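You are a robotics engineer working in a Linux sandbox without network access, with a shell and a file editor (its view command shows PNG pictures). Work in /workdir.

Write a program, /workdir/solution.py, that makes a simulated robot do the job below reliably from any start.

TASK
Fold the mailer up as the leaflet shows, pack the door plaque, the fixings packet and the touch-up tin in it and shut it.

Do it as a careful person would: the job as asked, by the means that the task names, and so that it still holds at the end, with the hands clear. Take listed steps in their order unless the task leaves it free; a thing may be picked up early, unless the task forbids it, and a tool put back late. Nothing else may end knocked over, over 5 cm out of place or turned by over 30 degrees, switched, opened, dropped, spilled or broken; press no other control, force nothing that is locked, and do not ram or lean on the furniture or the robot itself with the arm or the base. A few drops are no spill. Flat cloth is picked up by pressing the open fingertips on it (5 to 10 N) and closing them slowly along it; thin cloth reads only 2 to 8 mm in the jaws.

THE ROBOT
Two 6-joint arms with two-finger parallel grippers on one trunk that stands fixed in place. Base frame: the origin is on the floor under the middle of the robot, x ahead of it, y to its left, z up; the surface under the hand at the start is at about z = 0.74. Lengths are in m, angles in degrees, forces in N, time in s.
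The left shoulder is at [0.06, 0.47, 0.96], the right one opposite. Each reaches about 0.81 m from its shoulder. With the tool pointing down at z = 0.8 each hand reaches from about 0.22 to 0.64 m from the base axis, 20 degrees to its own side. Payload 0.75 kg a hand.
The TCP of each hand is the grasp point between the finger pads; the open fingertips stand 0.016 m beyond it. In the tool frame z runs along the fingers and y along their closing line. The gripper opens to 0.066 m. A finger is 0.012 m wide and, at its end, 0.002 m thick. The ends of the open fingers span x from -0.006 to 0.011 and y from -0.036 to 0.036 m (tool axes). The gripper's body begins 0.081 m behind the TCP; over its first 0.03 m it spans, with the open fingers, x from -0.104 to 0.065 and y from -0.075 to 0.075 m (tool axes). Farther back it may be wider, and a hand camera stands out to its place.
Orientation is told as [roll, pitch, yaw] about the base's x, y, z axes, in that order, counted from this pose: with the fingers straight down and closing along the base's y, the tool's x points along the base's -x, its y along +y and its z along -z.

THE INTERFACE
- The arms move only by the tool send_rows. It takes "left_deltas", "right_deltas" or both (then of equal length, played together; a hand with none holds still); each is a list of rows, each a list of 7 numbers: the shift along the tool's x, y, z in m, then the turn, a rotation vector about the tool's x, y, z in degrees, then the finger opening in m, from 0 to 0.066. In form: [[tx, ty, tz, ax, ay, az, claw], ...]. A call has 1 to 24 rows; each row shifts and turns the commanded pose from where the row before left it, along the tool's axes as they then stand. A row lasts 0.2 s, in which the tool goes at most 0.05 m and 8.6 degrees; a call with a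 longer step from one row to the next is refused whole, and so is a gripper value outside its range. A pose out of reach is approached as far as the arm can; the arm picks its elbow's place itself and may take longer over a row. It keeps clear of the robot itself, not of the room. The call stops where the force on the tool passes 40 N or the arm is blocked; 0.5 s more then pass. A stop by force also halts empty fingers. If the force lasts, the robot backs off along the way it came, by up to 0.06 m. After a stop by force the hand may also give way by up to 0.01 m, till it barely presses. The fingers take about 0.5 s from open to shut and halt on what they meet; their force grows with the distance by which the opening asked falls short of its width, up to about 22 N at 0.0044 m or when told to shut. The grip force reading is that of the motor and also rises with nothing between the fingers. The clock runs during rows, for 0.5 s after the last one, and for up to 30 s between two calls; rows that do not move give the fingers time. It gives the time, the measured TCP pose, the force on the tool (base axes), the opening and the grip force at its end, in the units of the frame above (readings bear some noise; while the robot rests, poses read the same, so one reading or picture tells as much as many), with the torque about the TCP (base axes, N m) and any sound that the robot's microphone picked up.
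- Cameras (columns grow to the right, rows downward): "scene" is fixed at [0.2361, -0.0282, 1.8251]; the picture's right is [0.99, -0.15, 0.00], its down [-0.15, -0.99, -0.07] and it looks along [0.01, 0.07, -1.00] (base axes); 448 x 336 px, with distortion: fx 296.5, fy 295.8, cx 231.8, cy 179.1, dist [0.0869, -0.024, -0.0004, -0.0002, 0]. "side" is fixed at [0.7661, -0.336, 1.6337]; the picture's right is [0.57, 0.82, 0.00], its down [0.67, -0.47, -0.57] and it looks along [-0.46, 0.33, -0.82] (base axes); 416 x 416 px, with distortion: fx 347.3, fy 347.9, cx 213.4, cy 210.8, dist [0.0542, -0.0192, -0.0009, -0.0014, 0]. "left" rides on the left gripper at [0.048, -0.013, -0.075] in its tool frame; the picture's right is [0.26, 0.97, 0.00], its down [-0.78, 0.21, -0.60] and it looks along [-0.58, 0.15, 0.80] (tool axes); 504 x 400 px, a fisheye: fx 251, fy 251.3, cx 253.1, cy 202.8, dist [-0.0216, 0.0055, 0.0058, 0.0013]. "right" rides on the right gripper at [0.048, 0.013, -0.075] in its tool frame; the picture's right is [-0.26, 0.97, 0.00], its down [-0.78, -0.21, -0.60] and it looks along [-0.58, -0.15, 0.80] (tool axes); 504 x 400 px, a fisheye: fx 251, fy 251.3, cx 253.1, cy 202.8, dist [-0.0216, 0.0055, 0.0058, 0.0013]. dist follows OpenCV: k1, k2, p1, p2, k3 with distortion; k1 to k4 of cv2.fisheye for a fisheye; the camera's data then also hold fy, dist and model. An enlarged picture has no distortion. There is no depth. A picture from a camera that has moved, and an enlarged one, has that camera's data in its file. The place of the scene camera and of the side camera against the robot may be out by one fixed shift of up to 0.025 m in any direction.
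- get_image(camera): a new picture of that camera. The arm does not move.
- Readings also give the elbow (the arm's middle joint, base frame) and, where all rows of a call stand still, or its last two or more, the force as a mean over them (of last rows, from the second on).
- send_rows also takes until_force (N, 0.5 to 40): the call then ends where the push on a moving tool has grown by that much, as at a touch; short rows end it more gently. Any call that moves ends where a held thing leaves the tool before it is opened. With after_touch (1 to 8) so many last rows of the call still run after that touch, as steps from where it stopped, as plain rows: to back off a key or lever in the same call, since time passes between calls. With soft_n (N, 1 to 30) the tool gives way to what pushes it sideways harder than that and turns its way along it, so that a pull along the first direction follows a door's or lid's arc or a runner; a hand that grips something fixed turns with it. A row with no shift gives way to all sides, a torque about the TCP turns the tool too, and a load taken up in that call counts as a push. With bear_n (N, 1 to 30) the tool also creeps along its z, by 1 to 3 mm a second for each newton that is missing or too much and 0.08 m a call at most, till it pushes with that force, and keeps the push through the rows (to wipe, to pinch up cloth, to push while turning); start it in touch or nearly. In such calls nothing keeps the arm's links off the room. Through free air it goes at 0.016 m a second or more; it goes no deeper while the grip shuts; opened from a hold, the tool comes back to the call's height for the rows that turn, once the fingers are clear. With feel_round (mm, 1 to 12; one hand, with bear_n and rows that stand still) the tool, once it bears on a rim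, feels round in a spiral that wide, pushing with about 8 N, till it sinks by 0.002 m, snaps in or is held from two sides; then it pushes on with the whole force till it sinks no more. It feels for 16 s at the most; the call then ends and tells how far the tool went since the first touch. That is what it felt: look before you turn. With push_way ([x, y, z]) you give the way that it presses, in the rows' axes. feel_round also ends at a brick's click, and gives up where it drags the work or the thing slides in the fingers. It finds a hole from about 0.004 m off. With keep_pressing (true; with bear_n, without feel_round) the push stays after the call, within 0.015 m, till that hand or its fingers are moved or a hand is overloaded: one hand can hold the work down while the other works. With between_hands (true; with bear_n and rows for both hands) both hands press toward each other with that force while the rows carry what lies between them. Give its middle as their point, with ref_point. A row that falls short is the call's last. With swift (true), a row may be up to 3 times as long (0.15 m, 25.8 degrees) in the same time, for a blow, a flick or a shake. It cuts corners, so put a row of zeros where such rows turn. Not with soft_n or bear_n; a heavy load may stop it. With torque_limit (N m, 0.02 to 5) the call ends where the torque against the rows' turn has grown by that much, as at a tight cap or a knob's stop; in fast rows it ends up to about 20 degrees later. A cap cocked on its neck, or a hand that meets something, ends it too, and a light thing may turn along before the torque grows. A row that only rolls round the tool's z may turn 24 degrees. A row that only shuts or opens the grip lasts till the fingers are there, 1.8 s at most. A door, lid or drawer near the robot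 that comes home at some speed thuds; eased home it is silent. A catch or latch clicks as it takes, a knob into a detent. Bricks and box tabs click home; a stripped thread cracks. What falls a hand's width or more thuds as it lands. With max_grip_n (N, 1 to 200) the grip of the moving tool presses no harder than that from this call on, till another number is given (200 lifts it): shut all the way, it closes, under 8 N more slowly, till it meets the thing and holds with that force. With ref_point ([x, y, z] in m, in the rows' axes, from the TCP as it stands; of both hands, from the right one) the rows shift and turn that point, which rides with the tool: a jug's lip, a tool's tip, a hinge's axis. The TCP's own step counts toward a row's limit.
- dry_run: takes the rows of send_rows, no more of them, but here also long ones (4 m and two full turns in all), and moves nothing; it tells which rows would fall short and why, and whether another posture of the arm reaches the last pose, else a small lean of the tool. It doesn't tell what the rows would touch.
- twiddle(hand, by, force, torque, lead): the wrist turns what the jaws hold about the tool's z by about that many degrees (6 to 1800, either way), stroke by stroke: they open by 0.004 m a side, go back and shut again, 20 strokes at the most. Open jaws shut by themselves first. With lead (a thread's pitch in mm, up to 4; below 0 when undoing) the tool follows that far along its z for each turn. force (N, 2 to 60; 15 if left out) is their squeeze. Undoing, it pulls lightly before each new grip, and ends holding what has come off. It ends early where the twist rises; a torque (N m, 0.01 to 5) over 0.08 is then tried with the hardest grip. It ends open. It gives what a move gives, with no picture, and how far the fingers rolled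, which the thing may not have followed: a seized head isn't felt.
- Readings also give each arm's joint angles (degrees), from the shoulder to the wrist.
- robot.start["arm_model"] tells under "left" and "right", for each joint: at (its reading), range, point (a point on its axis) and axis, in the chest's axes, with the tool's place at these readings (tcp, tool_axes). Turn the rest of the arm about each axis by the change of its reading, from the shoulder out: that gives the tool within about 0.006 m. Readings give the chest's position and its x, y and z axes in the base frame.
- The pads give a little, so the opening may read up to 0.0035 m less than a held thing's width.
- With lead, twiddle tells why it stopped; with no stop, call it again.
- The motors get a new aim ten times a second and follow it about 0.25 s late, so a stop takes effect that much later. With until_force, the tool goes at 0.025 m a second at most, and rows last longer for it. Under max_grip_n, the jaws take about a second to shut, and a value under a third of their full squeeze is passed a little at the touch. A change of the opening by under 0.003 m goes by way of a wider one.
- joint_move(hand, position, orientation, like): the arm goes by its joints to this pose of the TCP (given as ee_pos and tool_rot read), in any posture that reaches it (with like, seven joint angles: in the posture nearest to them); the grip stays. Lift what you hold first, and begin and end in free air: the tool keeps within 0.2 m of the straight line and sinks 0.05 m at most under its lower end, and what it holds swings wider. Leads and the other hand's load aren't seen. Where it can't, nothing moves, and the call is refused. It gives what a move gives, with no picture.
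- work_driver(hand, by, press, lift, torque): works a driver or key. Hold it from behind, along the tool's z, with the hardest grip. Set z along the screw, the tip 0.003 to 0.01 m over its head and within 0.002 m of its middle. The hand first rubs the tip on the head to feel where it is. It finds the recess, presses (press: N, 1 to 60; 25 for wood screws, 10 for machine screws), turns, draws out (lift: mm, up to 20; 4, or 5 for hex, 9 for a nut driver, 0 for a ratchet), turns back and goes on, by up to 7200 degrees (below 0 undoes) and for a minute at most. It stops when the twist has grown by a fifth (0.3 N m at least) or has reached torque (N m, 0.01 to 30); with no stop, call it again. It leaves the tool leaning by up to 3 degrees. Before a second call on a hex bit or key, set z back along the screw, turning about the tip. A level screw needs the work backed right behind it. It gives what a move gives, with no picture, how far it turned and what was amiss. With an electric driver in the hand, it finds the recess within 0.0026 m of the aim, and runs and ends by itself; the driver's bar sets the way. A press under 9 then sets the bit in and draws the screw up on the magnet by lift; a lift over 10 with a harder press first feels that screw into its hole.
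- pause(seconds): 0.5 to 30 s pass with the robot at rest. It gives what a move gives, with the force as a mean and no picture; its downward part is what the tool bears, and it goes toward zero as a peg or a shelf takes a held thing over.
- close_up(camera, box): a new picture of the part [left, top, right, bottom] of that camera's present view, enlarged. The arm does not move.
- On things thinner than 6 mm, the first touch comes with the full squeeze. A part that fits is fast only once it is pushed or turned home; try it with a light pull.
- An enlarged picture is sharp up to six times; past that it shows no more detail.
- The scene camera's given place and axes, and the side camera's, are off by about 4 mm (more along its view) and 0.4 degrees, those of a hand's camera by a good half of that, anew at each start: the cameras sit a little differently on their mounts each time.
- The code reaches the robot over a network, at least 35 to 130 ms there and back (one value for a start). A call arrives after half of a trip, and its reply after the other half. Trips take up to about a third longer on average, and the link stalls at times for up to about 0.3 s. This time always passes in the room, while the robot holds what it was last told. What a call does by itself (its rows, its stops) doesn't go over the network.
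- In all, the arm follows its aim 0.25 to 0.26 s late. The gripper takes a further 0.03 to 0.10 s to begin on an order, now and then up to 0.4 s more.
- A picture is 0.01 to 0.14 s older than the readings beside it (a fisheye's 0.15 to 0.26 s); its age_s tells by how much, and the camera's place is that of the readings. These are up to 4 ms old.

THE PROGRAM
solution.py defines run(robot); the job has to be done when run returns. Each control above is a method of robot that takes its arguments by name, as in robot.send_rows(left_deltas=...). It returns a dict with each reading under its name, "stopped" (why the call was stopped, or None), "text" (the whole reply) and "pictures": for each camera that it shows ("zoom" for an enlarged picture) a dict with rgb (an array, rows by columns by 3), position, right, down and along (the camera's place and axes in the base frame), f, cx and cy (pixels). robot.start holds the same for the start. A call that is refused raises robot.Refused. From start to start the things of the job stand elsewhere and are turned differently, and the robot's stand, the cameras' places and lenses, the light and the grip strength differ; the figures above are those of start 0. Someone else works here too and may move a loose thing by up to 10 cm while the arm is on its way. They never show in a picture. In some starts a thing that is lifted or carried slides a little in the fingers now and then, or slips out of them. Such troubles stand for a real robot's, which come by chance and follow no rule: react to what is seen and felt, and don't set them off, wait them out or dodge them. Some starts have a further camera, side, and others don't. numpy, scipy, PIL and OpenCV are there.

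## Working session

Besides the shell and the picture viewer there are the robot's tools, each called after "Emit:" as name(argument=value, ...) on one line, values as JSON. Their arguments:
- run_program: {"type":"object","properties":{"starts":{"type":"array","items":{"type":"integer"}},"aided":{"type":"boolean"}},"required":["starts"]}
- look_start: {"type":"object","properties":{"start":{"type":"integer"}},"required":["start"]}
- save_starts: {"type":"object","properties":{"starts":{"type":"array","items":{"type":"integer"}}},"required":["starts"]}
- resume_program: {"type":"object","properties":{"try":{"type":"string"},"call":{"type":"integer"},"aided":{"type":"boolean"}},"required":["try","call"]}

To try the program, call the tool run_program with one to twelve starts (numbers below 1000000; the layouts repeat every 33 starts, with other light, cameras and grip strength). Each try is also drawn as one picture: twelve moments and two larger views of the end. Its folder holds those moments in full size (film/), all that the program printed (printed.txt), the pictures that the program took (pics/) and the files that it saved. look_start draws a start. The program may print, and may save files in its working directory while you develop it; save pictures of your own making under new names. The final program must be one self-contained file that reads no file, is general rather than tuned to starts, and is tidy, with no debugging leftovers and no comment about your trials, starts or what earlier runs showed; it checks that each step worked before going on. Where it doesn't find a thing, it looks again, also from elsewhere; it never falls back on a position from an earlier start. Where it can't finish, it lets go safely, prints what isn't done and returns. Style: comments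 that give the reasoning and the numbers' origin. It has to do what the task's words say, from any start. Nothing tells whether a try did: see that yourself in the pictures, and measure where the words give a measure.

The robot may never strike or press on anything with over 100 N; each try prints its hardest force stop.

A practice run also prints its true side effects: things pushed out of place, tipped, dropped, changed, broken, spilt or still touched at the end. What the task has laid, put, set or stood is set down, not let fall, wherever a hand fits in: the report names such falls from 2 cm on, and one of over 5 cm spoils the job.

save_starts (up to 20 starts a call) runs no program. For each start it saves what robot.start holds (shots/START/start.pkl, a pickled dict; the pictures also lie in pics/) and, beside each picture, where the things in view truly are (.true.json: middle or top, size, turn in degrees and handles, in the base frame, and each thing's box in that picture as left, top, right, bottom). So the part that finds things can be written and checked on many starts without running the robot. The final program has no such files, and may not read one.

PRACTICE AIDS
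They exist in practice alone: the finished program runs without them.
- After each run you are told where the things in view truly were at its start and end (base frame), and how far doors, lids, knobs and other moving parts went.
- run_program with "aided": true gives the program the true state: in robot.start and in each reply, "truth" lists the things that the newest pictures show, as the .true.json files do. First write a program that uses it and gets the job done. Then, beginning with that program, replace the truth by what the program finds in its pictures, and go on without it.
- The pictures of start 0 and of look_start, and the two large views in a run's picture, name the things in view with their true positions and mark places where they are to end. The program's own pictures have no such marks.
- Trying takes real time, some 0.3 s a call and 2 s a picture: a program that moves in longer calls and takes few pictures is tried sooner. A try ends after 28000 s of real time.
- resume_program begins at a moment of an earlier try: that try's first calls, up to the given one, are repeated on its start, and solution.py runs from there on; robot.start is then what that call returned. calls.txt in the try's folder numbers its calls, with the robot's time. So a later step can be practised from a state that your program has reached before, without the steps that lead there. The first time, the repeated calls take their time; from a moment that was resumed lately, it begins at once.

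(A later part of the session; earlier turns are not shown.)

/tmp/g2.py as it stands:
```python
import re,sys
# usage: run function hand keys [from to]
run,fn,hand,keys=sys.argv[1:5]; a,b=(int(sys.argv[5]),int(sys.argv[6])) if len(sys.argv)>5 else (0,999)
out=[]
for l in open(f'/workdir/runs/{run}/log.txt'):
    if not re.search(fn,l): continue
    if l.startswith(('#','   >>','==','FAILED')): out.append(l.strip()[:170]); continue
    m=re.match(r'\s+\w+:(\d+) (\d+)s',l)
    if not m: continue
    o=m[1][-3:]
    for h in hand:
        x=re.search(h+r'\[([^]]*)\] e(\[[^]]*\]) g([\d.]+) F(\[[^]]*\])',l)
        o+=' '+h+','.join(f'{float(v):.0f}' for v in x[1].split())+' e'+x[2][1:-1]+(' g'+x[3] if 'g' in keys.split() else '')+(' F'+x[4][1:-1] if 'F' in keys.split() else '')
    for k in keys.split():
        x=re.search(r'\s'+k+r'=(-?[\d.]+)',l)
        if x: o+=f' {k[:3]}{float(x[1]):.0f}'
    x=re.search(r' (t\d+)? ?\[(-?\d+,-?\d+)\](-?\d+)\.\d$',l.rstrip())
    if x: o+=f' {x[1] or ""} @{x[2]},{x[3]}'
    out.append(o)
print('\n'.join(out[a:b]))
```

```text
truly, parts that move: mailer left front ear turns from 90 (shut) to 0 (open) degrees: -0 at the start, -31.4 to 161.4 on the way, 89.4 at the end; mailer left outer wall turns from 90 (shut) to 0 (open) degrees: -0 at the start, -0 to 90.4 on the way, 89.5 at the end; mailer left wall top turns from 90 (shut) to 0 (open) degrees: 0 at the start, 0 to 98.9 on the way, 86.7 at the end; mailer front wall turns from 90 (shut) to 0 (open) degrees: 0 at the start, 0 to 149.6 on the way, 83.6 at the end; mailer left inner wall turns from 90 (shut) to 0 (open) degrees: 0 at the start, 0 to 109.7 on the way, 92.7 at the end; mailer left back ear turns from 90 (shut) to 0 (open) degrees: 0 at the start, 0 to 158.3 on the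 way, 89.4 at the end; mailer back wall turns from 90 (shut) to 0 (open) degrees: -0 at the start, -0.1 to 90.8 on the way, 84.2 at the end; mailer right back ear turns from 90 (shut) to 0 (open) degrees: 0 at the start, 0 to 160.1 on the way, 89.4 at the end
ok

start 102: the program ran to its end; ended at 678 s after 432 calls; force stops 2, the hardest at 54 N; side effects: none; picture: runs/113_start102/film.png
truly, at the start (base frame, m): mailer middle [0.31, -0.024, 0.741], turned -67.0 degrees; door plaque middle [0.455, 0.358, 0.748], turned -46.0 degrees; mailer inside top [0.313, -0.023, 0.743], turned -67.0 degrees; fixings packet middle [0.566, -0.276, 0.748], turned -33.0 degrees; touch-up tin middle [0.415, -0.314, 0.748], turned -36.0 degrees; mailer left back ear middle [0.344, 0.114, 0.741], turned to 0.0 degrees (shut 90.0, open 0.0); mailer left outer wall middle [0.261, 0.092, 0.741], turned to -0.0 degrees (shut 90.0, open 0.0); mailer left lid wing middle [0.426, 0.14, 0.741], turned to 0.0 degrees (shut 90.0, open 0.0); mailer left wall top middle [0.247, 0.125, 0.741], turned to 0.0 degrees (shut 90.0, open 0.0); mailer back wall middle [0.39, 0.009, 0.741], turned to -0.0 degrees (shut 90.0, open 0.0); mailer left inner wall middle [0.233, 0.157, 0.741], turned to 0.0 degrees (shut 90.0, open 0.0); mailer lid middle [0.468, 0.042, 0.741], turned to -0.0 degrees (shut 90.0, open 0.0); mailer left front ear middle [0.187, 0.047, 0.741], turned to -0.0 degrees (shut 90.0, open 0.0); mailer front wall middle [0.23, -0.058, 0.741], turned to 0.0 degrees (shut 90.0, open 0.0); mailer tuck flap middle [0.542, 0.074, 0.741], turned to -0.0 degrees (shut 90.0, open 0.0); mailer right back ear middle [0.432, -0.096, 0.741], turned to 0.0 degrees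 (shut 90.0, open 0.0)
truly, at the end (base frame, m): mailer middle [0.367, 0.003, 0.741], turned -86.0 degrees; door plaque middle [0.365, 0.008, 0.751], turned -87.0 degrees; mailer inside top [0.371, 0.004, 0.743], turned -86.0 degrees; fixings packet middle [0.363, 0.037, 0.767], turned 93.0 degrees; touch-up tin middle [0.37, -0.031, 0.767], turned 128.0 degrees; mailer left wall top middle [0.361, 0.093, 0.807], turned to 89.6 degrees (shut 90.0, open 0.0); mailer right wall top middle [0.373, -0.087, 0.807], turned to 90.0 degrees (shut 90.0, open 0.0); mailer left front ear middle [0.328, 0.091, 0.775], turned to 89.4 degrees (shut 90.0, open 0.0); mailer right front ear middle [0.34, -0.089, 0.775], turned to 89.4 degrees (shut 90.0, open 0.0); mailer left outer wall middle [0.361, 0.097, 0.774], turned to 89.5 degrees (shut 90.0, open 0.0); mailer left inner wall middle [0.361, 0.09, 0.775], turned to 89.8 degrees (shut 90.0, open 0.0); mailer right outer wall middle [0.373, -0.09, 0.774], turned to 89.5 degrees (shut 90.0, open 0.0); mailer left lid wing middle [0.371, 0.083, 0.78], turned to 96.4 degrees (shut 90.0, open 0.0); mailer left back ear middle [0.394, 0.095, 0.775], turned to 89.4 degrees (shut 90.0, open 0.0); mailer right inner wall middle [0.373, -0.083, 0.775], turned to 89.4 degrees (shut 90.0, open 0.0); mailer right lid wing middle [0.381, -0.076, 0.78], turned to 95.4 degrees (shut 90.0, open 0.0)
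truly, parts that move: mailer left back ear turns from 90 (shut) to 0 (open) degrees: 0 at the start, 0 to 160.8 on the way, 89.4 at the end; mailer left outer wall turns from 90 (shut) to 0 (open) degrees: -0 at the start, -2 to 90.4 on the way, 89.5 at the end; mailer left lid wing turns from 90 (shut) to 0 (open) degrees: 0 at the start, 0 to 172 on the way, 96.4 at the end; mailer left wall top turns from 90 (shut) to 0 (open) degrees: 0 at the start, 0 to 98.9 on the way, 89.6 at the end; mailer back wall turns from 90 (shut) to 0 (open) degrees: -0 at the start, -0.1 to 91.2 on the way, 84.3 at the end; mailer left inner wall turns from 90 (shut) to 0 (open) degrees: 0 at the start, 0 to 103.2 on the way, 89.8 at the end; mailer lid turns from 90 (shut) to 0 (open) degrees: -0 at the start, -47.7 to 98.7 on the way, 98.2 at the end; mailer left front ear turns from 90 (shut) to 0 (open) degrees: -0 at the start, -32.5 to 161.5 on the way, 89.4 at the end
ok

start 104: the program ran to its end; ended at 515 s after 336 calls; force stops 1, the hardest at 40 N; side effects: fixings is still touched; mailer left dust is still touched; picture: runs/113_start104/film.png
truly, at the start (base frame, m): mailer middle [0.265, -0.021, 0.741], turned -77.0 degrees; door plaque middle [0.301, 0.376, 0.748], turned 155.0 degrees; mailer inside top [0.269, -0.02, 0.743], turned -77.0 degrees; fixings packet middle [0.289, -0.426, 0.748], turned -122.0 degrees; touch-up tin middle [0.353, -0.333, 0.748], turned -156.0 degrees; mailer back wall middle [0.349, -0.001, 0.741], turned to -0.0 degrees (shut 90.0, open 0.0); mailer left back ear middle [0.321, 0.11, 0.741], turned to 0.0 degrees (shut 90.0, open 0.0); mailer left outer wall middle [0.236, 0.102, 0.741], turned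 to -0.0 degrees (shut 90.0, open 0.0); mailer left wall top middle [0.228, 0.137, 0.741], turned to 0.0 degrees (shut 90.0, open 0.0); mailer front wall middle [0.181, -0.041, 0.741], turned to 0.0 degrees (shut 90.0, open 0.0); mailer left front ear middle [0.156, 0.07, 0.741], turned to -0.0 degrees (shut 90.0, open 0.0); mailer lid middle [0.432, 0.019, 0.741], turned to -0.0 degrees (shut 90.0, open 0.0); mailer left lid wing middle [0.407, 0.122, 0.741], turned to 0.0 degrees (shut 90.0, open 0.0); mailer left inner wall middle [0.219, 0.171, 0.741], turned to 0.0 degrees (shut 90.0, open 0.0); mailer right back ear middle [0.374, -0.112, 0.741], turned to 0.0 degrees (shut 90.0, open 0.0); mailer right outer wall middle [0.294, -0.143, 0.741], turned to -0.0 degrees (shut 90.0, open 0.0)
truly, at the end (base frame, m): mailer middle [0.354, 0.144, 0.741], turned -73.0 degrees; door plaque middle [0.352, 0.145, 0.751], turned 107.0 degrees; mailer inside top [0.358, 0.146, 0.743], turned -73.0 degrees; fixings packet middle [0.45, 0.036, 0.808], turned 93.0 degrees; touch-up tin middle [0.392, -0.441, 0.748], turned -175.0 degrees; mailer left lid wing middle [0.406, 0.229, 0.86], turned to 133.9 degrees (shut 90.0, open 0.0); mailer right lid wing middle [0.443, 0.086, 0.863], turned to 90.7 degrees (shut 90.0, open 0.0); mailer left wall top middle [0.328, 0.231, 0.807], turned to 81.6 degrees (shut 90.0, open 0.0); mailer right back ear middle [0.413, 0.068, 0.775], turned to 89.4 degrees (shut 90.0, open 0.0); mailer right wall top middle [0.38, 0.058, 0.807], turned to 78.5 degrees (shut 90.0, open 0.0); mailer right outer wall middle [0.381, 0.055, 0.774], turned to 89.6 degrees (shut 90.0, open 0.0); mailer lid middle [0.439, 0.17, 0.851], turned to -23.2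 degrees (shut 90.0, open 0.0); mailer left inner wall middle [0.329, 0.227, 0.776], turned to 97.7 degrees (shut 90.0, open 0.0); mailer right inner wall middle [0.379, 0.062, 0.776], turned to 100.8 degrees (shut 90.0, open 0.0); mailer left outer wall middle [0.327, 0.234, 0.774], turned to 89.5 degrees (shut 90.0, open 0.0); mailer left back ear middle [0.361, 0.241, 0.775], turned to 89.4 degrees (shut 90.0, open 0.0)
truly, parts that move: mailer back wall turns from 90 (shut) to 0 (open) degrees: -0 at the start, -0.1 to 88.7 on the way, 82.7 at the end; mailer left back ear turns from 90 (shut) to 0 (open) degrees: 0 at the start, 0 to 157.8 on the way, 89.4 at the end; mailer left outer wall turns from 90 (shut) to 0 (open) degrees: -0 at the start, -0 to 90.4 on the way, 89.5 at the end; mailer left wall top turns from 90 (shut) to 0 (open) degrees: 0 at the start, 0 to 93.3 on the way, 81.6 at the end; mailer front wall turns from 90 (shut) to 0 (open) degrees: 0 at the start, 0 to 149.2 on the way, 82.9 at the end; mailer left front ear turns from 90 (shut) to 0 (open) degrees: -0 at the start, -29.8 to 159.9 on the way, 89.4 at the end; mailer lid turns from 90 (shut) to 0 (open) degrees: -0 at the start, -49.6 to 10 on the way, -23.2 at the end; mailer left lid wing turns from 90 (shut) to 0 (open) degrees: 0 at the start, 0 to 169.6 on the way, 133.9 at the end
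FAILED in pack_items: Blocked('stopped in row 2 (right hand): the force on the tool passed its limit at 40 N (the readings are from after the stop); the commanded pose is now the measured one')

start 105: the program ran to its end; ended at 642 s after 415 calls; force stops 0; side effects: none; picture: runs/113_start105/film.png
truly, at the start (base frame, m): mailer middle [0.322, -0.033, 0.741], turned -63.0 degrees; door plaque middle [0.334, 0.364, 0.748], turned -43.0 degrees; mailer inside top [0.326, -0.031, 0.743], turned -63.0 degrees; fixings packet middle [0.528, -0.239, 0.748], turned -66.0 degrees; touch-up tin middle [0.571, -0.356, 0.748], turned -69.0 degrees; mailer right inner wall middle [0.41, -0.209, 0.741], turned to 0.0 degrees (shut 90.0, open 0.0); mailer right wall top middle [0.394, -0.178, 0.741], turned to 0.0 degrees (shut 90.0, open 0.0); mailer right front ear middle [0.297, -0.173, 0.741], turned to -0.0 degrees (shut 90.0, open 0.0); mailer right outer wall middle [0.378, -0.146, 0.741], turned to -0.0 degrees (shut 90.0, open 0.0); mailer right back ear middle [0.449, -0.097, 0.741], turned to 0.0 degrees (shut 90.0, open 0.0); mailer front wall middle [0.245, -0.071, 0.741], turned to 0.0 degrees (shut 90.0, open 0.0); mailer left outer wall middle [0.266, 0.08, 0.741], turned to -0.0 degrees (shut 90.0, open 0.0); mailer left wall top middle [0.25, 0.112, 0.741], turned to 0.0 degrees (shut 90.0, open 0.0); mailer left back ear middle [0.347, 0.107, 0.741], turned to 0.0 degrees (shut 90.0, open 0.0); mailer left inner wall middle [0.234, 0.143, 0.741], turned to 0.0 degrees (shut 90.0, open 0.0); mailer left front ear middle [0.195, 0.031, 0.741], turned to -0.0 degrees (shut 90.0, open 0.0)
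truly, at the end (base frame, m): mailer middle [0.366, -0.002, 0.741], turned -87.0 degrees; door plaque middle [0.363, -0.003, 0.751], turned 93.0 degrees; mailer inside top [0.37, -0.002, 0.743], turned -87.0 degrees; fixings packet middle [0.366, 0.031, 0.767], turned -88.0 degrees; touch-up tin middle [0.365, -0.038, 0.767], turned 93.0 degrees; mailer left wall top middle [0.361, 0.088, 0.807], turned to 81.7 degrees (shut 90.0, open 0.0); mailer right wall top middle [0.37, -0.092, 0.807], turned to 82.7 degrees (shut 90.0, open 0.0); mailer right front ear middle [0.336, -0.094, 0.775], turned to 89.4 degrees (shut 90.0, open 0.0); mailer left front ear middle [0.327, 0.086, 0.775], turned to 89.4 degrees (shut 90.0, open 0.0); mailer left outer wall middle [0.361, 0.091, 0.774], turned to 89.6 degrees (shut 90.0, open 0.0); mailer right outer wall middle [0.37, -0.095, 0.774], turned to 89.5 degrees (shut 90.0, open 0.0); mailer left inner wall middle [0.361, 0.084, 0.776], turned to 97.6 degrees (shut 90.0, open 0.0); mailer right inner wall middle [0.37, -0.088, 0.775], turned to 96.6 degrees (shut 90.0, open 0.0); mailer left lid wing middle [0.372, 0.079, 0.78], turned to 92.4 degrees (shut 90.0, open 0.0); mailer left back ear middle [0.395, 0.09, 0.775], turned to 89.4 degrees (shut 90.0, open 0.0); mailer right lid wing middle [0.38, -0.082, 0.78], turned to 93.1 degrees (shut 90.0, open 0.0)
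truly, parts that move: mailer right inner wall turns from 90 (shut) to 0 (open) degrees: 0 at the start, 0 to 110.8 on the way, 96.6 at the end; mailer right wall top turns from 90 (shut) to 0 (open) degrees: 0 at the start, 0 to 85.6 on the way, 82.7 at the end; mailer right front ear turns from 90 (shut) to 0 (open) degrees: -0 at the start, -33.9 to 164.3 on the way, 89.4 at the end; mailer right outer wall turns from 90 (shut) to 0 (open) degrees: -0 at the start, -0 to 90.4 on the way, 89.5 at the end; mailer right back ear turns from 90 (shut) to 0 (open) degrees: 0 at the start, 0 to 157.5 on the way, 89.4 at the end; mailer front wall turns from 90 (shut) to 0 (open) degrees: 0 at the start, 0 to 150.2 on the way, 83 at the end; mailer left outer wall turns from 90 (shut) to 0 (open) degrees: -0 at the start, -0 to 90.4 on the way, 89.6 at the end; mailer left wall top turns from 90 (shut) to 0 (open) degrees: 0 at the start, 0 to 95.5 on the way, 81.7 at the end
ok

start 106: the program ran to its end; ended at 618 s after 400 calls; force stops 0; side effects: none; picture: runs/113_start106/film.png
truly, at the start (base frame, m): mailer middle [0.28, -0.018, 0.741], turned -79.0 degrees; door plaque middle [0.461, 0.282, 0.748], turned 5.0 degrees; mailer inside top [0.284, -0.018, 0.743], turned -79.0 degrees; fixings packet middle [0.263, -0.335, 0.748], turned 150.0 degrees; touch-up tin middle [0.466, -0.322, 0.748], turned -9.0 degrees; mailer left back ear middle [0.341, 0.11, 0.741], turned to 0.0 degrees (shut 90.0, open 0.0); mailer back wall middle [0.365, -0.001, 0.741], turned to -0.0 degrees (shut 90.0, open 0.0); mailer left outer wall middle [0.255, 0.105, 0.741], turned to -0.0 degrees (shut 90.0, open 0.0); mailer left lid wing middle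 [0.427, 0.119, 0.741], turned to 0.0 degrees (shut 90.0, open 0.0); mailer left wall top middle [0.248, 0.14, 0.741], turned to 0.0 degrees (shut 90.0, open 0.0); mailer lid middle [0.448, 0.015, 0.741], turned to -0.0 degrees (shut 90.0, open 0.0); mailer left inner wall middle [0.241, 0.175, 0.741], turned to 0.0 degrees (shut 90.0, open 0.0); mailer left front ear middle [0.174, 0.076, 0.741], turned to -0.0 degrees (shut 90.0, open 0.0); mailer front wall middle [0.195, -0.035, 0.741], turned to 0.0 degrees (shut 90.0, open 0.0); mailer tuck flap middle [0.528, 0.031, 0.741], turned to -0.0 degrees (shut 90.0, open 0.0); mailer right inner wall middle [0.319, -0.212, 0.741], turned to 0.0 degrees (shut 90.0, open 0.0)
truly, at the end (base frame, m): mailer middle [0.362, 0.009, 0.741], turned -89.0 degrees; door plaque middle [0.365, 0.012, 0.751], turned -89.0 degrees; mailer inside top [0.366, 0.009, 0.743], turned -89.0 degrees; fixings packet middle [0.359, 0.043, 0.767], turned 90.0 degrees; touch-up tin middle [0.361, -0.025, 0.767], turned 152.0 degrees; mailer left wall top middle [0.36, 0.099, 0.807], turned to 88.0 degrees (shut 90.0, open 0.0); mailer right wall top middle [0.363, -0.081, 0.807], turned to 84.2 degrees (shut 90.0, open 0.0); mailer left front ear middle [0.327, 0.099, 0.775], turned to 89.4 degrees (shut 90.0, open 0.0); mailer left outer wall middle [0.36, 0.103, 0.774], turned to 89.5 degrees (shut 90.0, open 0.0); mailer right front ear middle [0.33, -0.081, 0.775], turned to 89.4 degrees (shut 90.0, open 0.0); mailer left inner wall middle [0.36, 0.096, 0.775], turned to 91.3 degrees (shut 90.0, open 0.0); mailer left lid wing middle [0.366, 0.09, 0.78], turned to 92.5 degrees (shut 90.0, open 0.0); mailer right outer wall middle [0.363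, -0.084, 0.774], turned to 89.6 degrees (shut 90.0, open 0.0); mailer right inner wall middle [0.363, -0.077, 0.775], turned to 95.1 degrees (shut 90.0, open 0.0); mailer left back ear middle [0.392, 0.1, 0.774], turned to 89.5 degrees (shut 90.0, open 0.0); mailer right lid wing middle [0.368, -0.071, 0.78], turned to 93.8 degrees (shut 90.0, open 0.0)
truly, parts that move: mailer left back ear turns from 90 (shut) to 0 (open) degrees: 0 at the start, 0 to 158.6 on the way, 89.5 at the end; mailer back wall turns from 90 (shut) to 0 (open) degrees: -0 at the start, -0.1 to 89.5 on the way, 87.3 at the end; mailer left outer wall turns from 90 (shut) to 0 (open) degrees: -0 at the start, -0 to 90.3 on the way, 89.5 at the end; mailer left lid wing turns from 90 (shut) to 0 (open) degrees: 0 at the start, 0 to 165.4 on the way, 92.5 at the end; mailer left wall top turns from 90 (shut) to 0 (open) degrees: 0 at the start, 0 to 98.3 on the way, 88 at the end; mailer lid turns from 90 (shut) to 0 (open) degrees: -0 at the start, -51.6 to 97.8 on the way, 95.2 at the end; mailer left inner wall turns from 90 (shut) to 0 (open) degrees: 0 at the start, 0 to 100.7 on the way, 91.3 at the end; mailer left front ear turns from 90 (shut) to 0 (open) degrees: -0 at the start, -43.9 to 160.5 on the way, 89.4 at the end
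ok

start 107: the program ran to its end; ended at 690 s after 431 calls; force stops 0; side effects: none; picture: runs/113_start107/film.png
truly, at the start (base frame, m): mailer middle [0.289, -0.03, 0.741], turned -78.0 degrees; door plaque middle [0.52, 0.224, 0.748], turned 157.0 degrees; mailer inside top [0.292, -0.029, 0.743], turned -78.0 degrees; fixings packet middle [0.574, -0.38, 0.748], turned 175.0 degrees; touch-up tin middle [0.463, -0.189, 0.748], turned 29.0 degrees; mailer left back ear middle [0.349, 0.099, 0.741], turned to 0.0 degrees (shut 90.0, open 0.0); mailer back wall middle [0.373, -0.012, 0.741], turned to -0.0 degrees (shut 90.0, open 0.0); mailer left outer wall middle [0.263, 0.094, 0.741], turned to -0.0 degrees (shut 90.0, open 0.0); mailer left lid wing middle [0.435, 0.109, 0.741], turned to 0.0 degrees (shut 90.0, open 0.0); mailer right wall top middle [0.321, -0.188, 0.741], turned to 0.0 degrees (shut 90.0, open 0.0); mailer right inner wall middle [0.329, -0.223, 0.741], turned to 0.0 degrees (shut 90.0, open 0.0); mailer left wall top middle [0.256, 0.129, 0.741], turned to 0.0 degrees (shut 90.0, open 0.0); mailer right outer wall middle [0.314, -0.153, 0.741], turned to -0.0 degrees (shut 90.0, open 0.0); mailer right back ear middle [0.395, -0.124, 0.741], turned to 0.0 degrees (shut 90.0, open 0.0); mailer lid middle [0.456, 0.005, 0.741], turned to -0.0 degrees (shut 90.0, open 0.0); mailer left inner wall middle [0.248, 0.163, 0.741], turned to 0.0 degrees (shut 90.0, open 0.0)
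truly, at the end (base frame, m): mailer middle [0.364, 0.01, 0.741], turned -89.0 degrees; door plaque middle [0.364, 0.013, 0.751], turned 91.0 degrees; mailer inside top [0.368, 0.01, 0.743], turned -89.0 degrees; fixings packet middle [0.358, 0.045, 0.767], turned -89.0 degrees; touch-up tin middle [0.366, -0.024, 0.767], turned -152.0 degrees; mailer left wall top middle [0.362, 0.1, 0.807], turned to 86.5 degrees (shut 90.0, open 0.0); mailer left front ear middle [0.329, 0.1, 0.775], turned to 89.4 degrees (shut 90.0, open 0.0); mailer right wall top middle [0.365, -0.08, 0.807], turned to 83.7 degrees (shut 90.0, open 0.0); mailer left outer wall middle [0.362, 0.104, 0.774], turned to 89.5 degrees (shut 90.0, open 0.0); mailer left inner wall middle [0.362, 0.096, 0.775], turned to 92.9 degrees (shut 90.0, open 0.0); mailer left lid wing middle [0.373, 0.091, 0.78], turned to 93.2 degrees (shut 90.0, open 0.0); mailer left back ear middle [0.396, 0.101, 0.775], turned to 89.4 degrees (shut 90.0, open 0.0); mailer right front ear middle [0.331, -0.081, 0.775], turned to 89.4 degrees (shut 90.0, open 0.0); mailer right outer wall middle [0.365, -0.084, 0.774], turned to 89.5 degrees (shut 90.0, open 0.0); mailer right inner wall middle [0.365, -0.076, 0.775], turned to 95.6 degrees (shut 90.0, open 0.0); mailer right lid wing middle [0.375, -0.07, 0.78], turned to 94.9 degrees (shut 90.0, open 0.0)
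truly, parts that move: mailer left back ear turns from 90 (shut) to 0 (open) degrees: 0 at the start, 0 to 154.4 on the way, 89.4 at the end; mailer back wall turns from 90 (shut) to 0 (open) degrees: -0 at the start, -0 to 89 on the way, 83.5 at the end; mailer left outer wall turns from 90 (shut) to 0 (open) degrees: -0 at the start, -1.3 to 90.4 on the way, 89.5 at the end; mailer left lid wing turns from 90 (shut) to 0 (open) degrees: 0 at the start, -1.4 to 166.6 on the way, 93.2 at the end; mailer right wall top turns from 90 (shut) to 0 (open) degrees: 0 at the start, 0 to 87.8 on the way, 83.7 at the end; mailer right inner wall turns from 90 (shut) to 0 (open) degrees: 0 at the start, 0 to 105 on the way, 95.6 at the end; mailer left wall top turns from 90 (shut) to 0 (open) degrees: 0 at the start, 0 to 98.3 on the way, 86.5 at the end; mailer right outer wall turns from 90 (shut) to 0 (open) degrees: -0 at the start, -0 to 90.5 on the way, 89.5 at the end
ok

start 108: the program ran to its end; ended at 662 s after 419 calls; force stops 2, the hardest at 43 N; side effects: none; picture: runs/113_start108/film.png
truly, at the start (base frame, m): mailer middle [0.313, 0.031, 0.741], turned -60.0 degrees; door plaque middle [0.442, 0.286, 0.748], turned -54.0 degrees; mailer inside top [0.316, 0.033, 0.743], turned -60.0 degrees; fixings packet middle [0.285, -0.203, 0.748], turned 90.0 degrees; touch-up tin middle [0.42, -0.276, 0.748], turned -68.0 degrees; mailer back wall middle [0.388, 0.074, 0.741], turned to -0.0 degrees (shut 90.0, open 0.0); mailer left back ear middle [0.33, 0.172, 0.741], turned to 0.0 degrees (shut 90.0, open 0.0); mailer left outer wall middle [0.25, 0.14, 0.741], turned to -0.0 degrees (shut 90.0, open 0.0); mailer left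 wall top middle [0.232, 0.171, 0.741], turned to 0.0 degrees (shut 90.0, open 0.0); mailer lid middle [0.462, 0.116, 0.741], turned to -0.0 degrees (shut 90.0, open 0.0); mailer left lid wing middle [0.409, 0.208, 0.741], turned to 0.0 degrees (shut 90.0, open 0.0); mailer front wall middle [0.238, -0.012, 0.741], turned to 0.0 degrees (shut 90.0, open 0.0); mailer left front ear middle [0.182, 0.087, 0.741], turned to -0.0 degrees (shut 90.0, open 0.0); mailer left inner wall middle [0.215, 0.202, 0.741], turned to 0.0 degrees (shut 90.0, open 0.0); mailer right back ear middle [0.443, -0.026, 0.741], turned to 0.0 degrees (shut 90.0, open 0.0); mailer right inner wall middle [0.41, -0.14, 0.741], turned to 0.0 degrees (shut 90.0, open 0.0)
truly, at the end (base frame, m): mailer middle [0.359, 0.006, 0.741], turned -88.0 degrees; door plaque middle [0.356, 0.004, 0.751], turned -87.0 degrees; mailer inside top [0.363, 0.006, 0.743], turned -88.0 degrees; fixings packet middle [0.354, 0.037, 0.767], turned 94.0 degrees; touch-up tin middle [0.367, -0.029, 0.767], turned 53.0 degrees; mailer left wall top middle [0.355, 0.096, 0.807], turned to 84.4 degrees (shut 90.0, open 0.0); mailer right wall top middle [0.362, -0.084, 0.807], turned to 82.9 degrees (shut 90.0, open 0.0); mailer right front ear middle [0.329, -0.085, 0.774], turned to 89.4 degrees (shut 90.0, open 0.0); mailer left front ear middle [0.322, 0.095, 0.774], turned to 89.4 degrees (shut 90.0, open 0.0); mailer left outer wall middle [0.355, 0.099, 0.774], turned to 89.5 degrees (shut 90.0, open 0.0); mailer right outer wall middle [0.362, -0.088, 0.774], turned to 89.6 degrees (shut 90.0, open 0.0); mailer left inner wall middle [0.355, 0.092, 0.775], turned to 95.0 degrees (shut 90.0, open 0.0); mailer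 right inner wall middle [0.362, -0.08, 0.775], turned to 96.4 degrees (shut 90.0, open 0.0); mailer left lid wing middle [0.365, 0.087, 0.78], turned to 93.0 degrees (shut 90.0, open 0.0); mailer left back ear middle [0.389, 0.097, 0.775], turned to 89.4 degrees (shut 90.0, open 0.0); mailer right lid wing middle [0.372, -0.075, 0.78], turned to 91.5 degrees (shut 90.0, open 0.0)
truly, parts that move: mailer back wall turns from 90 (shut) to 0 (open) degrees: -0 at the start, -0.1 to 90.5 on the way, 83.6 at the end; mailer left back ear turns from 90 (shut) to 0 (open) degrees: 0 at the start, 0 to 160.1 on the way, 89.4 at the end; mailer left outer wall turns from 90 (shut) to 0 (open) degrees: -0 at the start, -0 to 90.4 on the way, 89.5 at the end; mailer left wall top turns from 90 (shut) to 0 (open) degrees: 0 at the start, 0 to 98.3 on the way, 84.4 at the end; mailer lid turns from 90 (shut) to 0 (open) degrees: -0 at the start, -44.9 to 99.2 on the way, 98.9 at the end; mailer left lid wing turns from 90 (shut) to 0 (open) degrees: 0 at the start, 0 to 165.7 on the way, 93 at the end; mailer front wall turns from 90 (shut) to 0 (open) degrees: 0 at the start, 0 to 148.9 on the way, 85.4 at the end; mailer left front ear turns from 90 (shut) to 0 (open) degrees: -0 at the start, -28.7 to 162.9 on the way, 89.4 at the end
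ok

start 109: the program ran to its end; ended at 672 s after 412 calls; force stops 1, the hardest at 40 N; side effects: none; picture: runs/113_start109/film.png
truly, at the start (base frame, m): mailer middle [0.328, -0.115, 0.741], turned -88.0 degrees; door plaque middle [0.421, 0.436, 0.748], turned -98.0 degrees; mailer inside top [0.332, -0.115, 0.743], turned -88.0 degrees; fixings packet middle [0.547, -0.313, 0.748], turned 139.0 degrees; touch-up tin middle [0.393, -0.452, 0.748], turned 2.0 degrees; mailer right inner wall middle [0.336, -0.312, 0.741], turned to 0.0 degrees (shut 90.0, open 0.0); mailer right wall top middle [0.335, -0.276, 0.741], turned to 0.0 degrees (shut 90.0, open 0.0); mailer left outer wall middle [0.324, 0.011, 0.741], turned to -0.0 degrees (shut 90.0, open 0.0); mailer left wall top middle [0.322, 0.047, 0.741], turned to 0.0 degrees (shut 90.0, open 0.0); mailer left back ear middle [0.409, 0.002, 0.741], turned to 0.0 degrees (shut 90.0, open 0.0); mailer left inner wall middle [0.321, 0.082, 0.741], turned to 0.0 degrees (shut 90.0, open 0.0); mailer right outer wall middle [0.333, -0.241, 0.741], turned to -0.0 degrees (shut 90.0, open 0.0); mailer left front ear middle [0.239, -0.004, 0.741], turned to -0.0 degrees (shut 90.0, open 0.0); mailer right back ear middle [0.418, -0.225, 0.741], turned to 0.0 degrees (shut 90.0, open 0.0); mailer right front ear middle [0.248, -0.232, 0.741], turned to -0.0 degrees (shut 90.0, open 0.0); mailer left lid wing middle [0.496, -0.002, 0.741], turned to 0.0 degrees (shut 90.0, open 0.0)
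truly, at the end (base frame, m): mailer middle [0.367, 0.004, 0.741], turned -88.0 degrees; door plaque middle [0.366, 0.005, 0.751], turned 92.0 degrees; mailer inside top [0.371, 0.004, 0.743], turned -88.0 degrees; fixings packet middle [0.366, 0.035, 0.767], turned -90.0 degrees; touch-up tin middle [0.373, -0.032, 0.767], turned -176.0 degrees; mailer left wall top middle [0.365, 0.094, 0.807], turned to 85.7 degrees (shut 90.0, open 0.0); mailer right wall top middle [0.37, -0.087, 0.807], turned to 83.5 degrees (shut 90.0, open 0.0); mailer left front ear middle [0.331, 0.093, 0.775], turned to 89.4 degrees (shut 90.0, open 0.0); mailer left outer wall middle [0.365, 0.097, 0.774], turned to 89.5 degrees (shut 90.0, open 0.0); mailer right front ear middle [0.336, -0.088, 0.775], turned to 89.4 degrees (shut 90.0, open 0.0); mailer left inner wall middle [0.365, 0.09, 0.775], turned to 93.6 degrees (shut 90.0, open 0.0); mailer left lid wing middle [0.374, 0.085, 0.78], turned to 92.8 degrees (shut 90.0, open 0.0); mailer right outer wall middle [0.37, -0.09, 0.774], turned to 89.5 degrees (shut 90.0, open 0.0); mailer left back ear middle [0.398, 0.095, 0.775], turned to 89.4 degrees (shut 90.0, open 0.0); mailer right inner wall middle [0.37, -0.083, 0.775], turned to 95.8 degrees (shut 90.0, open 0.0); mailer right lid wing middle [0.379, -0.077, 0.78], turned to 91.9 degrees (shut 90.0, open 0.0)
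truly, parts that move: mailer right inner wall turns from 90 (shut) to 0 (open) degrees: 0 at the start, 0 to 109.5 on the way, 95.8 at the end; mailer right wall top turns from 90 (shut) to 0 (open) degrees: 0 at the start, 0 to 87.4 on the way, 83.5 at the end; mailer left outer wall turns from 90 (shut) to 0 (open) degrees: -0 at the start, -0 to 90.4 on the way, 89.5 at the end; mailer left wall top turns from 90 (shut) to 0 (open) degrees: 0 at the start, 0 to 98.9 on the way, 85.7 at the end; mailer left back ear turns from 90 (shut) to 0 (open) degrees: 0 at the start, 0 to 158.3 on the way, 89.4 at the end; mailer left inner wall turns from 90 (shut) to 0 (open) degrees: 0 at the start, 0 to 109.3 on the way, 93.6 at the end; mailer right outer wall turns from 90 (shut) to 0 (open) degrees: -0 at the start, -0 to 90.5 on the way, 89.5 at the end; mailer left front ear turns from 90 (shut) to 0 (open) degrees: -0 at the start, -30.5 to 164.1 on the way, 89.4 at the end
ok

start 111: the program ran to its end; ended at 657 s after 410 calls; force stops 2, the hardest at 51 N; side effects: none; picture: runs/113_start111/film.png
truly, at the start (base frame, m): mailer middle [0.299, -0.043, 0.741], turned -107.0 degrees; door plaque middle [0.526, 0.261, 0.748], turned -25.0 degrees; mailer inside top [0.303, -0.045, 0.743], turned -107.0 degrees; fixings packet middle [0.487, -0.368, 0.748], turned 53.0 degrees; touch-up tin middle [0.381, -0.275, 0.748], turned 39.0 degrees; mailer right lid wing middle [0.433, -0.194, 0.741], turned to 0.0 degrees (shut 90.0, open 0.0); mailer right back ear middle [0.348, -0.177, 0.741], turned to 0.0 degrees (shut 90.0, open 0.0); mailer lid middle [0.463, -0.092, 0.741], turned to -0.0 degrees (shut 90.0, open 0.0);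 mailer right wall top middle [0.253, -0.199, 0.741], turned to 0.0 degrees (shut 90.0, open 0.0); mailer right outer wall middle [0.263, -0.164, 0.741], turned to -0.0 degrees (shut 90.0, open 0.0); mailer right inner wall middle [0.243, -0.232, 0.741], turned to 0.0 degrees (shut 90.0, open 0.0); mailer back wall middle [0.382, -0.068, 0.741], turned to -0.0 degrees (shut 90.0, open 0.0); mailer tuck flap middle [0.541, -0.116, 0.741], turned to -0.0 degrees (shut 90.0, open 0.0); mailer left front ear middle [0.25, 0.09, 0.741], turned to -0.0 degrees (shut 90.0, open 0.0); mailer left outer wall middle [0.335, 0.077, 0.741], turned to -0.0 degrees (shut 90.0, open 0.0); mailer left wall top middle [0.345, 0.112, 0.741], turned to 0.0 degrees (shut 90.0, open 0.0)
truly, at the end (base frame, m): mailer middle [0.359, -0.001, 0.741], turned -87.0 degrees; door plaque middle [0.357, -0.002, 0.751], turned -86.0 degrees; mailer inside top [0.363, -0.001, 0.743], turned -87.0 degrees; fixings packet middle [0.355, 0.033, 0.767], turned 93.0 degrees; touch-up tin middle [0.368, -0.036, 0.767], turned 156.0 degrees; mailer right wall top middle [0.364, -0.092, 0.807], turned to 87.5 degrees (shut 90.0, open 0.0); mailer left wall top middle [0.354, 0.089, 0.807], turned to 88.1 degrees (shut 90.0, open 0.0); mailer right front ear middle [0.331, -0.093, 0.775], turned to 89.4 degrees (shut 90.0, open 0.0); mailer left front ear middle [0.32, 0.087, 0.775], turned to 89.4 degrees (shut 90.0, open 0.0); mailer right outer wall middle [0.365, -0.095, 0.774], turned to 89.5 degrees (shut 90.0, open 0.0); mailer left outer wall middle [0.354, 0.092, 0.774], turned to 89.5 degrees (shut 90.0, open 0.0); mailer right inner wall middle [0.364, -0.088, 0.775], turned to 91.9 degrees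 (shut 90.0, open 0.0); name slat middle [0.31, -0.64, 0.761], turned -90.0 degrees; mailer left inner wall middle [0.354, 0.085, 0.775], turned to 91.2 degrees (shut 90.0, open 0.0); mailer right lid wing middle [0.373, -0.082, 0.78], turned to 92.0 degrees (shut 90.0, open 0.0); mailer left lid wing middle [0.363, 0.079, 0.78], turned to 94.6 degrees (shut 90.0, open 0.0)
truly, parts that move: mailer right lid wing turns from 90 (shut) to 0 (open) degrees: 0 at the start, -22.9 to 165.1 on the way, 92 at the end; mailer right back ear turns from 90 (shut) to 0 (open) degrees: 0 at the start, -1.4 to 158.9 on the way, 89.4 at the end; mailer lid turns from 90 (shut) to 0 (open) degrees: -0 at the start, -50.7 to 98.9 on the way, 97.9 at the end; mailer right wall top turns from 90 (shut) to 0 (open) degrees: 0 at the start, 0 to 87.5 on the way, 87.5 at the end; mailer right outer wall turns from 90 (shut) to 0 (open) degrees: -0 at the start, -0 to 90.4 on the way, 89.5 at the end; mailer right inner wall turns from 90 (shut) to 0 (open) degrees: 0 at the start, 0 to 110.3 on the way, 91.9 at the end; mailer back wall turns from 90 (shut) to 0 (open) degrees: -0 at the start, -0.1 to 90.4 on the way, 84.6 at the end; mailer tuck flap turns from 90 (shut) to 0 (open) degrees: -0 at the start, -0 to 106.2 on the way, 80.8 at the end
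ok

start 113: the program ran to its end; ended at 356 s after 234 calls; force stops 0; side effects: mailer back is still touched; mailer lid is still touched; mailer right dust is still touched; mailer right back ear is still touched; mailer left side is still touched; mailer left inner is still touched; picture: runs/113_start113/film.png
truly, at the start (base frame, m): mailer middle [0.278, 0.001, 0.741], turned -83.0 degrees; door plaque middle [0.465, 0.377, 0.748], turned 162.0 degrees; mailer inside top [0.282, 0.001, 0.743], turned -83.0 degrees; fixings packet middle [0.541, -0.153, 0.748], turned 17.0 degrees; touch-up tin middle [0.436, -0.398, 0.748], turned 71.0 degrees; mailer left back ear middle [0.348, 0.124, 0.741], turned to 0.0 degrees (shut 90.0, open 0.0); mailer back wall middle [0.364, 0.011, 0.741], turned to -0.0 degrees (shut 90.0, open 0.0); mailer left outer wall middle [0.262, 0.126, 0.741], turned to -0.0 degrees (shut 90.0, open 0.0); mailer left lid wing middle [0.435, 0.127, 0.741], turned to 0.0 degrees (shut 90.0, open 0.0); mailer left wall top middle [0.258, 0.161, 0.741], turned to 0.0 degrees (shut 90.0, open 0.0); mailer lid middle [0.448, 0.022, 0.741], turned to -0.0 degrees (shut 90.0, open 0.0); mailer left inner wall middle [0.254, 0.196, 0.741], turned to 0.0 degrees (shut 90.0, open 0.0); mailer right inner wall middle [0.303, -0.195, 0.741], turned to 0.0 degrees (shut 90.0, open 0.0); mailer left front ear middle [0.18, 0.103, 0.741], turned to -0.0 degrees (shut 90.0, open 0.0); mailer right wall top middle [0.299, -0.16, 0.741], turned to 0.0 degrees (shut 90.0, open 0.0); mailer right back ear middle [0.377, -0.102, 0.741], turned to 0.0 degrees (shut 90.0, open 0.0)
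truly, at the end (base frame, m): mailer middle [0.38, 0.016, 0.741], turned -96.0 degrees; door plaque middle [0.303, 0.356, 0.748], turned -149.0 degrees; mailer inside top [0.384, 0.016, 0.743], turned -96.0 degrees; fixings packet middle [0.518, -0.462, 0.748], turned -30.0 degrees; touch-up tin middle [0.389, -0.443, 0.748], turned 75.0 degrees; mailer left inner wall middle [0.388, 0.102, 0.774], turned to 86.1 degrees (shut 90.0, open 0.0); mailer left outer wall middle [0.389, 0.109, 0.774], turned to 90.3 degrees (shut 90.0, open 0.0); mailer left back ear middle [0.419, 0.103, 0.773], turned to 89.8 degrees (shut 90.0, open 0.0); mailer left wall top middle [0.388, 0.105, 0.806], turned to 94.3 degrees (shut 90.0, open 0.0); mailer right back ear middle [0.423, -0.102, 0.773], turned to 0.5 degrees (shut 90.0, open 0.0); mailer left front ear middle [0.356, 0.109, 0.774], turned to 89.8 degrees (shut 90.0, open 0.0); mailer right lid wing middle [0.43, -0.095, 0.859], turned to 7.8 degrees (shut 90.0, open 0.0); mailer right outer wall middle [0.367, -0.109, 0.742], turned to 0.7 degrees (shut 90.0, open 0.0); mailer back wall middle [0.434, 0.011, 0.774], turned to 89.2 degrees (shut 90.0, open 0.0); mailer left lid wing middle [0.454, 0.115, 0.858], turned to -0.7 degrees (shut 90.0, open 0.0); mailer right wall top middle [0.364, -0.145, 0.742], turned to 0.1 degrees (shut 90.0, open 0.0)
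truly, parts that move: mailer left back ear turns from 90 (shut) to 0 (open) degrees: 0 at the start, 0 to 157.9 on the way, 89.8 at the end; mailer back wall turns from 90 (shut) to 0 (open) degrees: -0 at the start, -0 to 90.2 on the way, 89.2 at the end; mailer left outer wall turns from 90 (shut) to 0 (open) degrees: -0 at the start, -0 to 90.4 on the way, 90.3 at the end; mailer left lid wing turns from 90 (shut) to 0 (open) degrees: 0 at the start, -0.7 to 1.3 on the way, -0.7 at the end; mailer left wall top turns from 90 (shut) to 0 (open) degrees: 0 at the start, 0 to 98.6 on the way, 94.3 at the end; mailer lid turns from 90 (shut) to 0 (open) degrees: -0 at the start, -24 to 10.2 on the way, -13.4 at the end; mailer left inner wall turns from 90 (shut) to 0 (open) degrees: 0 at the start, -0.1 to 100.4 on the way, 86.1 at the end; mailer right inner wall turns from 90 (shut) to 0 (open) degrees: 0 at the start, 0 to 0 on the way, -0 at the end
FAILED in hand_over: Trouble("the left wall's tabs do not click")
```

```bash
cd /workdir; for s in 99 101 102 105 106 107 108 109 111; do echo -n "$s: "; python3 /tmp/g2.py 113_start$s tuck_in L "lid tuck" | grep -E "^(847|853|856|858|860)" | sed -E 's/^[0-9]+ L[-0-9,]+ e[-0-9]+,[-0-9]+,//; s/ @.*//; s/lid//; s/ tuc/,/' | tr '\n' '|'; grep -E "^#.*tuck_in" runs/113_start$s/log.txt | grep -oE "sh0.*" ; done; grep -H ">>" runs/113_start*/log.txt | grep -v "click\|left the tool" | cut -c15-120; echo; grep -E "^#" runs/113_start100/log.txt | tail -8 | cut -c1-170;  grep -E "^#|>>" runs/113_start104/log.txt | tail -10 | cut -c1-170; python3 /tmp/g2.py 113_start113 "straighten|click_side|^#.*(fold_ear|roll_side)" L "front Lfe Lbe back" | awk 'NR<22'
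```

```text
99: -1 51,89 |2 55,97 |0 64,98 |2 70,97 |-9 99,80 |-2 99,79 |-1 99,80 |1 99 |sh0.46/115@92,82 sh0.41/28@55,10 sh0.49/20@51,48 sh0.33/-28@29,55
101: -4 51,90 |0 54,100 |3 58,102 |2 67,101 |-9 99,80 |-3 98,80 |-2 98,80 |3 98 |sh0.56/144@91,82 sh0.46/72@60,11 sh0.48/62@63,49 sh0.34/24@45,54
102: -3 50,91 |1 55,97 |7 56,100 |1 70,97 |-8 99,80 |-2 98,80 |5 98,80 |5 98 |sh0.26/35@93,80 sh0.24/-85@32,4 sh0.37/-7@68,48 sh0.17/-85@34,53
105: -6 51,95 |4 53,97 |0 63,99 |2 69,98 |-9 100,79 |-3 100,79 |-3 100,79 |2 100 |sh0.55/128@92,82 sh0.46/34@53,8 sh0.52/28@52,47 sh0.34/-13@36,54
106: -4 52,89 |0 54,101 |6 55,103 |2 67,100 |-8 98,81 |-1 95,84 |-2 95,84 |2 |sh0.43/107@101,80 sh0.47/66@58,10 sh0.39/31@58,48 sh0.36/-0@30,54
107: 4 46,92 |0 54,102 |0 62,101 |1 69,100 |-6 95,83 |-3 99,80 |2 99,80 |1 |sh0.59/144@91,82 sh0.55/53@55,10 sh0.44/34@52,48 sh0.40/6@26,59
108: -1 51,91 |-2 58,98 |0 64,100 |3 68,100 |-8 99,79 |-2 99,80 |-4 99,80 |0 |sh0.37/114@92,82 sh0.37/34@62,11 sh0.42/35@63,48 sh0.21/-19@35,54
109: -5 53,90 |2 56,96 |3 62,97 |2 71,95 |-8 99,79 |-2 99,80 |-4 98,80 |1 |sh0.34/64@96,80 sh0.35/-2@60,10 sh0.47/15@58,47 sh0.34/-23@46,54
111: -3 49,92 |2 52,100 |5 58,102 |3 67,100 |-9 99,80 |-2 98,81 |-1 98,81 |3 98 |sh0.49/149@91,82 sh0.51/53@55,11 sh0.46/33@49,46 sh0.54/44@45,55
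104/log.txt:   >> pack:1455 514.5 ['stopped in row 2 (right hand): the force on the tool passed its limit 

#36 fold_wing:1778 444s moved[-1,-3,-1] err[-0.3  0.8  0.2] Rw=91(-1) lid=-25(+0) sh0.77/127@-25,57
#37 slide:1717 449s moved[0,-3,-1] err[0.1 0.3 0.2]  sh0.80/134
#38 follow_mailer:1245 462s moved[-1,2,0] err[-0.   1.2 -0. ]  sh0.84/97
#39 left_wing:1794 466s moved[-1,2,0] err[-0.2  0.2  0.1] Rt=78(+5) sh0.88/65
#40 fold_wing:1778 491s moved[1,0,0] err[-0.1  1.   0.1] Rt=78(+5) Lw=95(-107) sh0.75/35@-24,57
#41 fold_wing:1778 504s moved[0,-1,0] err[-0.3  1.1  0. ] Rt=78(+5) Lw=98(-110) sh0.76/32@-23,57
#42 fold_wing:1778 516s moved[0,-1,0] err[-0.2  0.8 -0.1] Rt=78(+5) Lw=99(-111) sh0.74/37@-21,57
#43 fold_wing:1778 530s moved[0,-1,0] err[-0.2  1.  -0. ] Rt=78(+6) Lw=102(-111) sh0.74/27@-21,56
#37 left_wing:1794 429s moved[2,3,0] err[-0.  -1.2  0.1]  sh0.59/124
#38 fold_wing:1778 450s moved[0,1,0] err[ 0.  -0.7 -0.1]  sh0.65/143@-24,42
#39 left_wing:1797 456s moved[0,2,0] err[ 0.2 -1.1 -0.1]  sh0.65/198
#40 plaque left [302,377,155] 0.72 [-2.  -1.3 -0. ]
#41 follow_mailer:1245 473s moved[0,1,0] err[-0.7  0.5 -0.1]  sh0.69/163
#42 pack:1460 486s moved[0,1,0] err[-0.3 -1.1 -0.1]  sh0.64/185
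#43 packet right [289,-422,59] 0.78 [-1.1  2.2  0.7]
#44 follow_mailer:1245 509s moved[0,1,0] err[ -9.5 115.2   1.5]  sh0.22/-31
#45 follow_mailer:1249 509s moved[7,-115,-1] err[-9.3 85.1  3. ]  sh0.15/-167
   >> pack:1455 514.5 ['stopped in row 2 (right hand): the force on the tool passed its limit at 40 N (the readings are from after the']
#18 fold_ear:1631 228s moved[0,0,1] err[-0.1 -0.1 -0.2] TILT1 Lfe=98(-0) sh0.80/183
#19 fold_ear:1636 238s moved[0,0,0] err[ 0.5 -0.6 -0.1] TILT1 Lfe=92(-0) sh0.86/244
606 L1,-61,105 e-4,-3,-3 fro82 Lfe92 bac90 t1 @396,12,-101
608 L23,-59,56 e-2,-1,-2 fro82 Lfe92 bac90 t1 @396,12,-101
609 L22,-37,55 e-2,-3,-5 fro93 Lfe92 bac90  @397,12,-101
#20 straighten_front:1611 253s moved[-1,1,0] err[ 0.6 -0.8 -0. ] Lfe=92(-0) sh0.81/246
#21 fold_ear:1636 271s moved[0,1,0] err[ 0.3 -0.1 -0.1] TILT1 Lbe=89(-1) sh0.85/266
#23 roll_side:1670 290s moved[-3,4,-2] err[ 0.4 -0.6  0. ] Li=97(+11) Lo=90(+1) Lt=74(+2) sh0.81/109
680 L-90,1,34 e1,-1,4 fro86 Lfe90 Lbe90 bac89  @400,12,-103
#24 click_side:1682 294s moved[-1,3,-1] err[ 0.  -0.5 -0.1] Li=100(+8) sh0.77/132
685 L-89,-1,29 e1,-3,-1 fro86 Lfe90 Lbe90 bac89  @400,12,-103
685 L-89,-1,27 e1,-3,-3 fro86 Lfe90 Lbe90 bac89  @400,12,-103
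685 L-89,-0,26 e1,-2,-5 fro86 Lfe90 Lbe90 bac89  @400,12,-103
685 L-89,-0,24 e1,-2,-6 fro86 Lfe90 Lbe90 bac89  @400,12,-103
680 L-89,4,30 e1,2,0 fro86 Lfe90 Lbe90 bac89  @399,13,-103
#25 click_side:1682 307s moved[-1,0,0] err[ 0.3 -0.3 -0. ] Li=94(+14) Lt=86(-9) sh0.82/135
685 L-89,5,29 e1,3,-2 fro86 Lfe90 Lbe90 bac89  @399,13,-103
685 L-89,3,27 e1,1,-3 fro86 Lfe90 Lbe90 bac89  @398,13,-102
685 L-89,2,26 e1,0,-4 fro86 Lfe90 Lbe90 bac89  @397,13,-102
685 L-89,0,24 e1,-2,-6 fro86 Lfe90 Lbe90 bac89  @396,13,-101
680 L-90,5,31 e0,3,1 Lfe90 Lbe90 bac89  @396,15,-102
```

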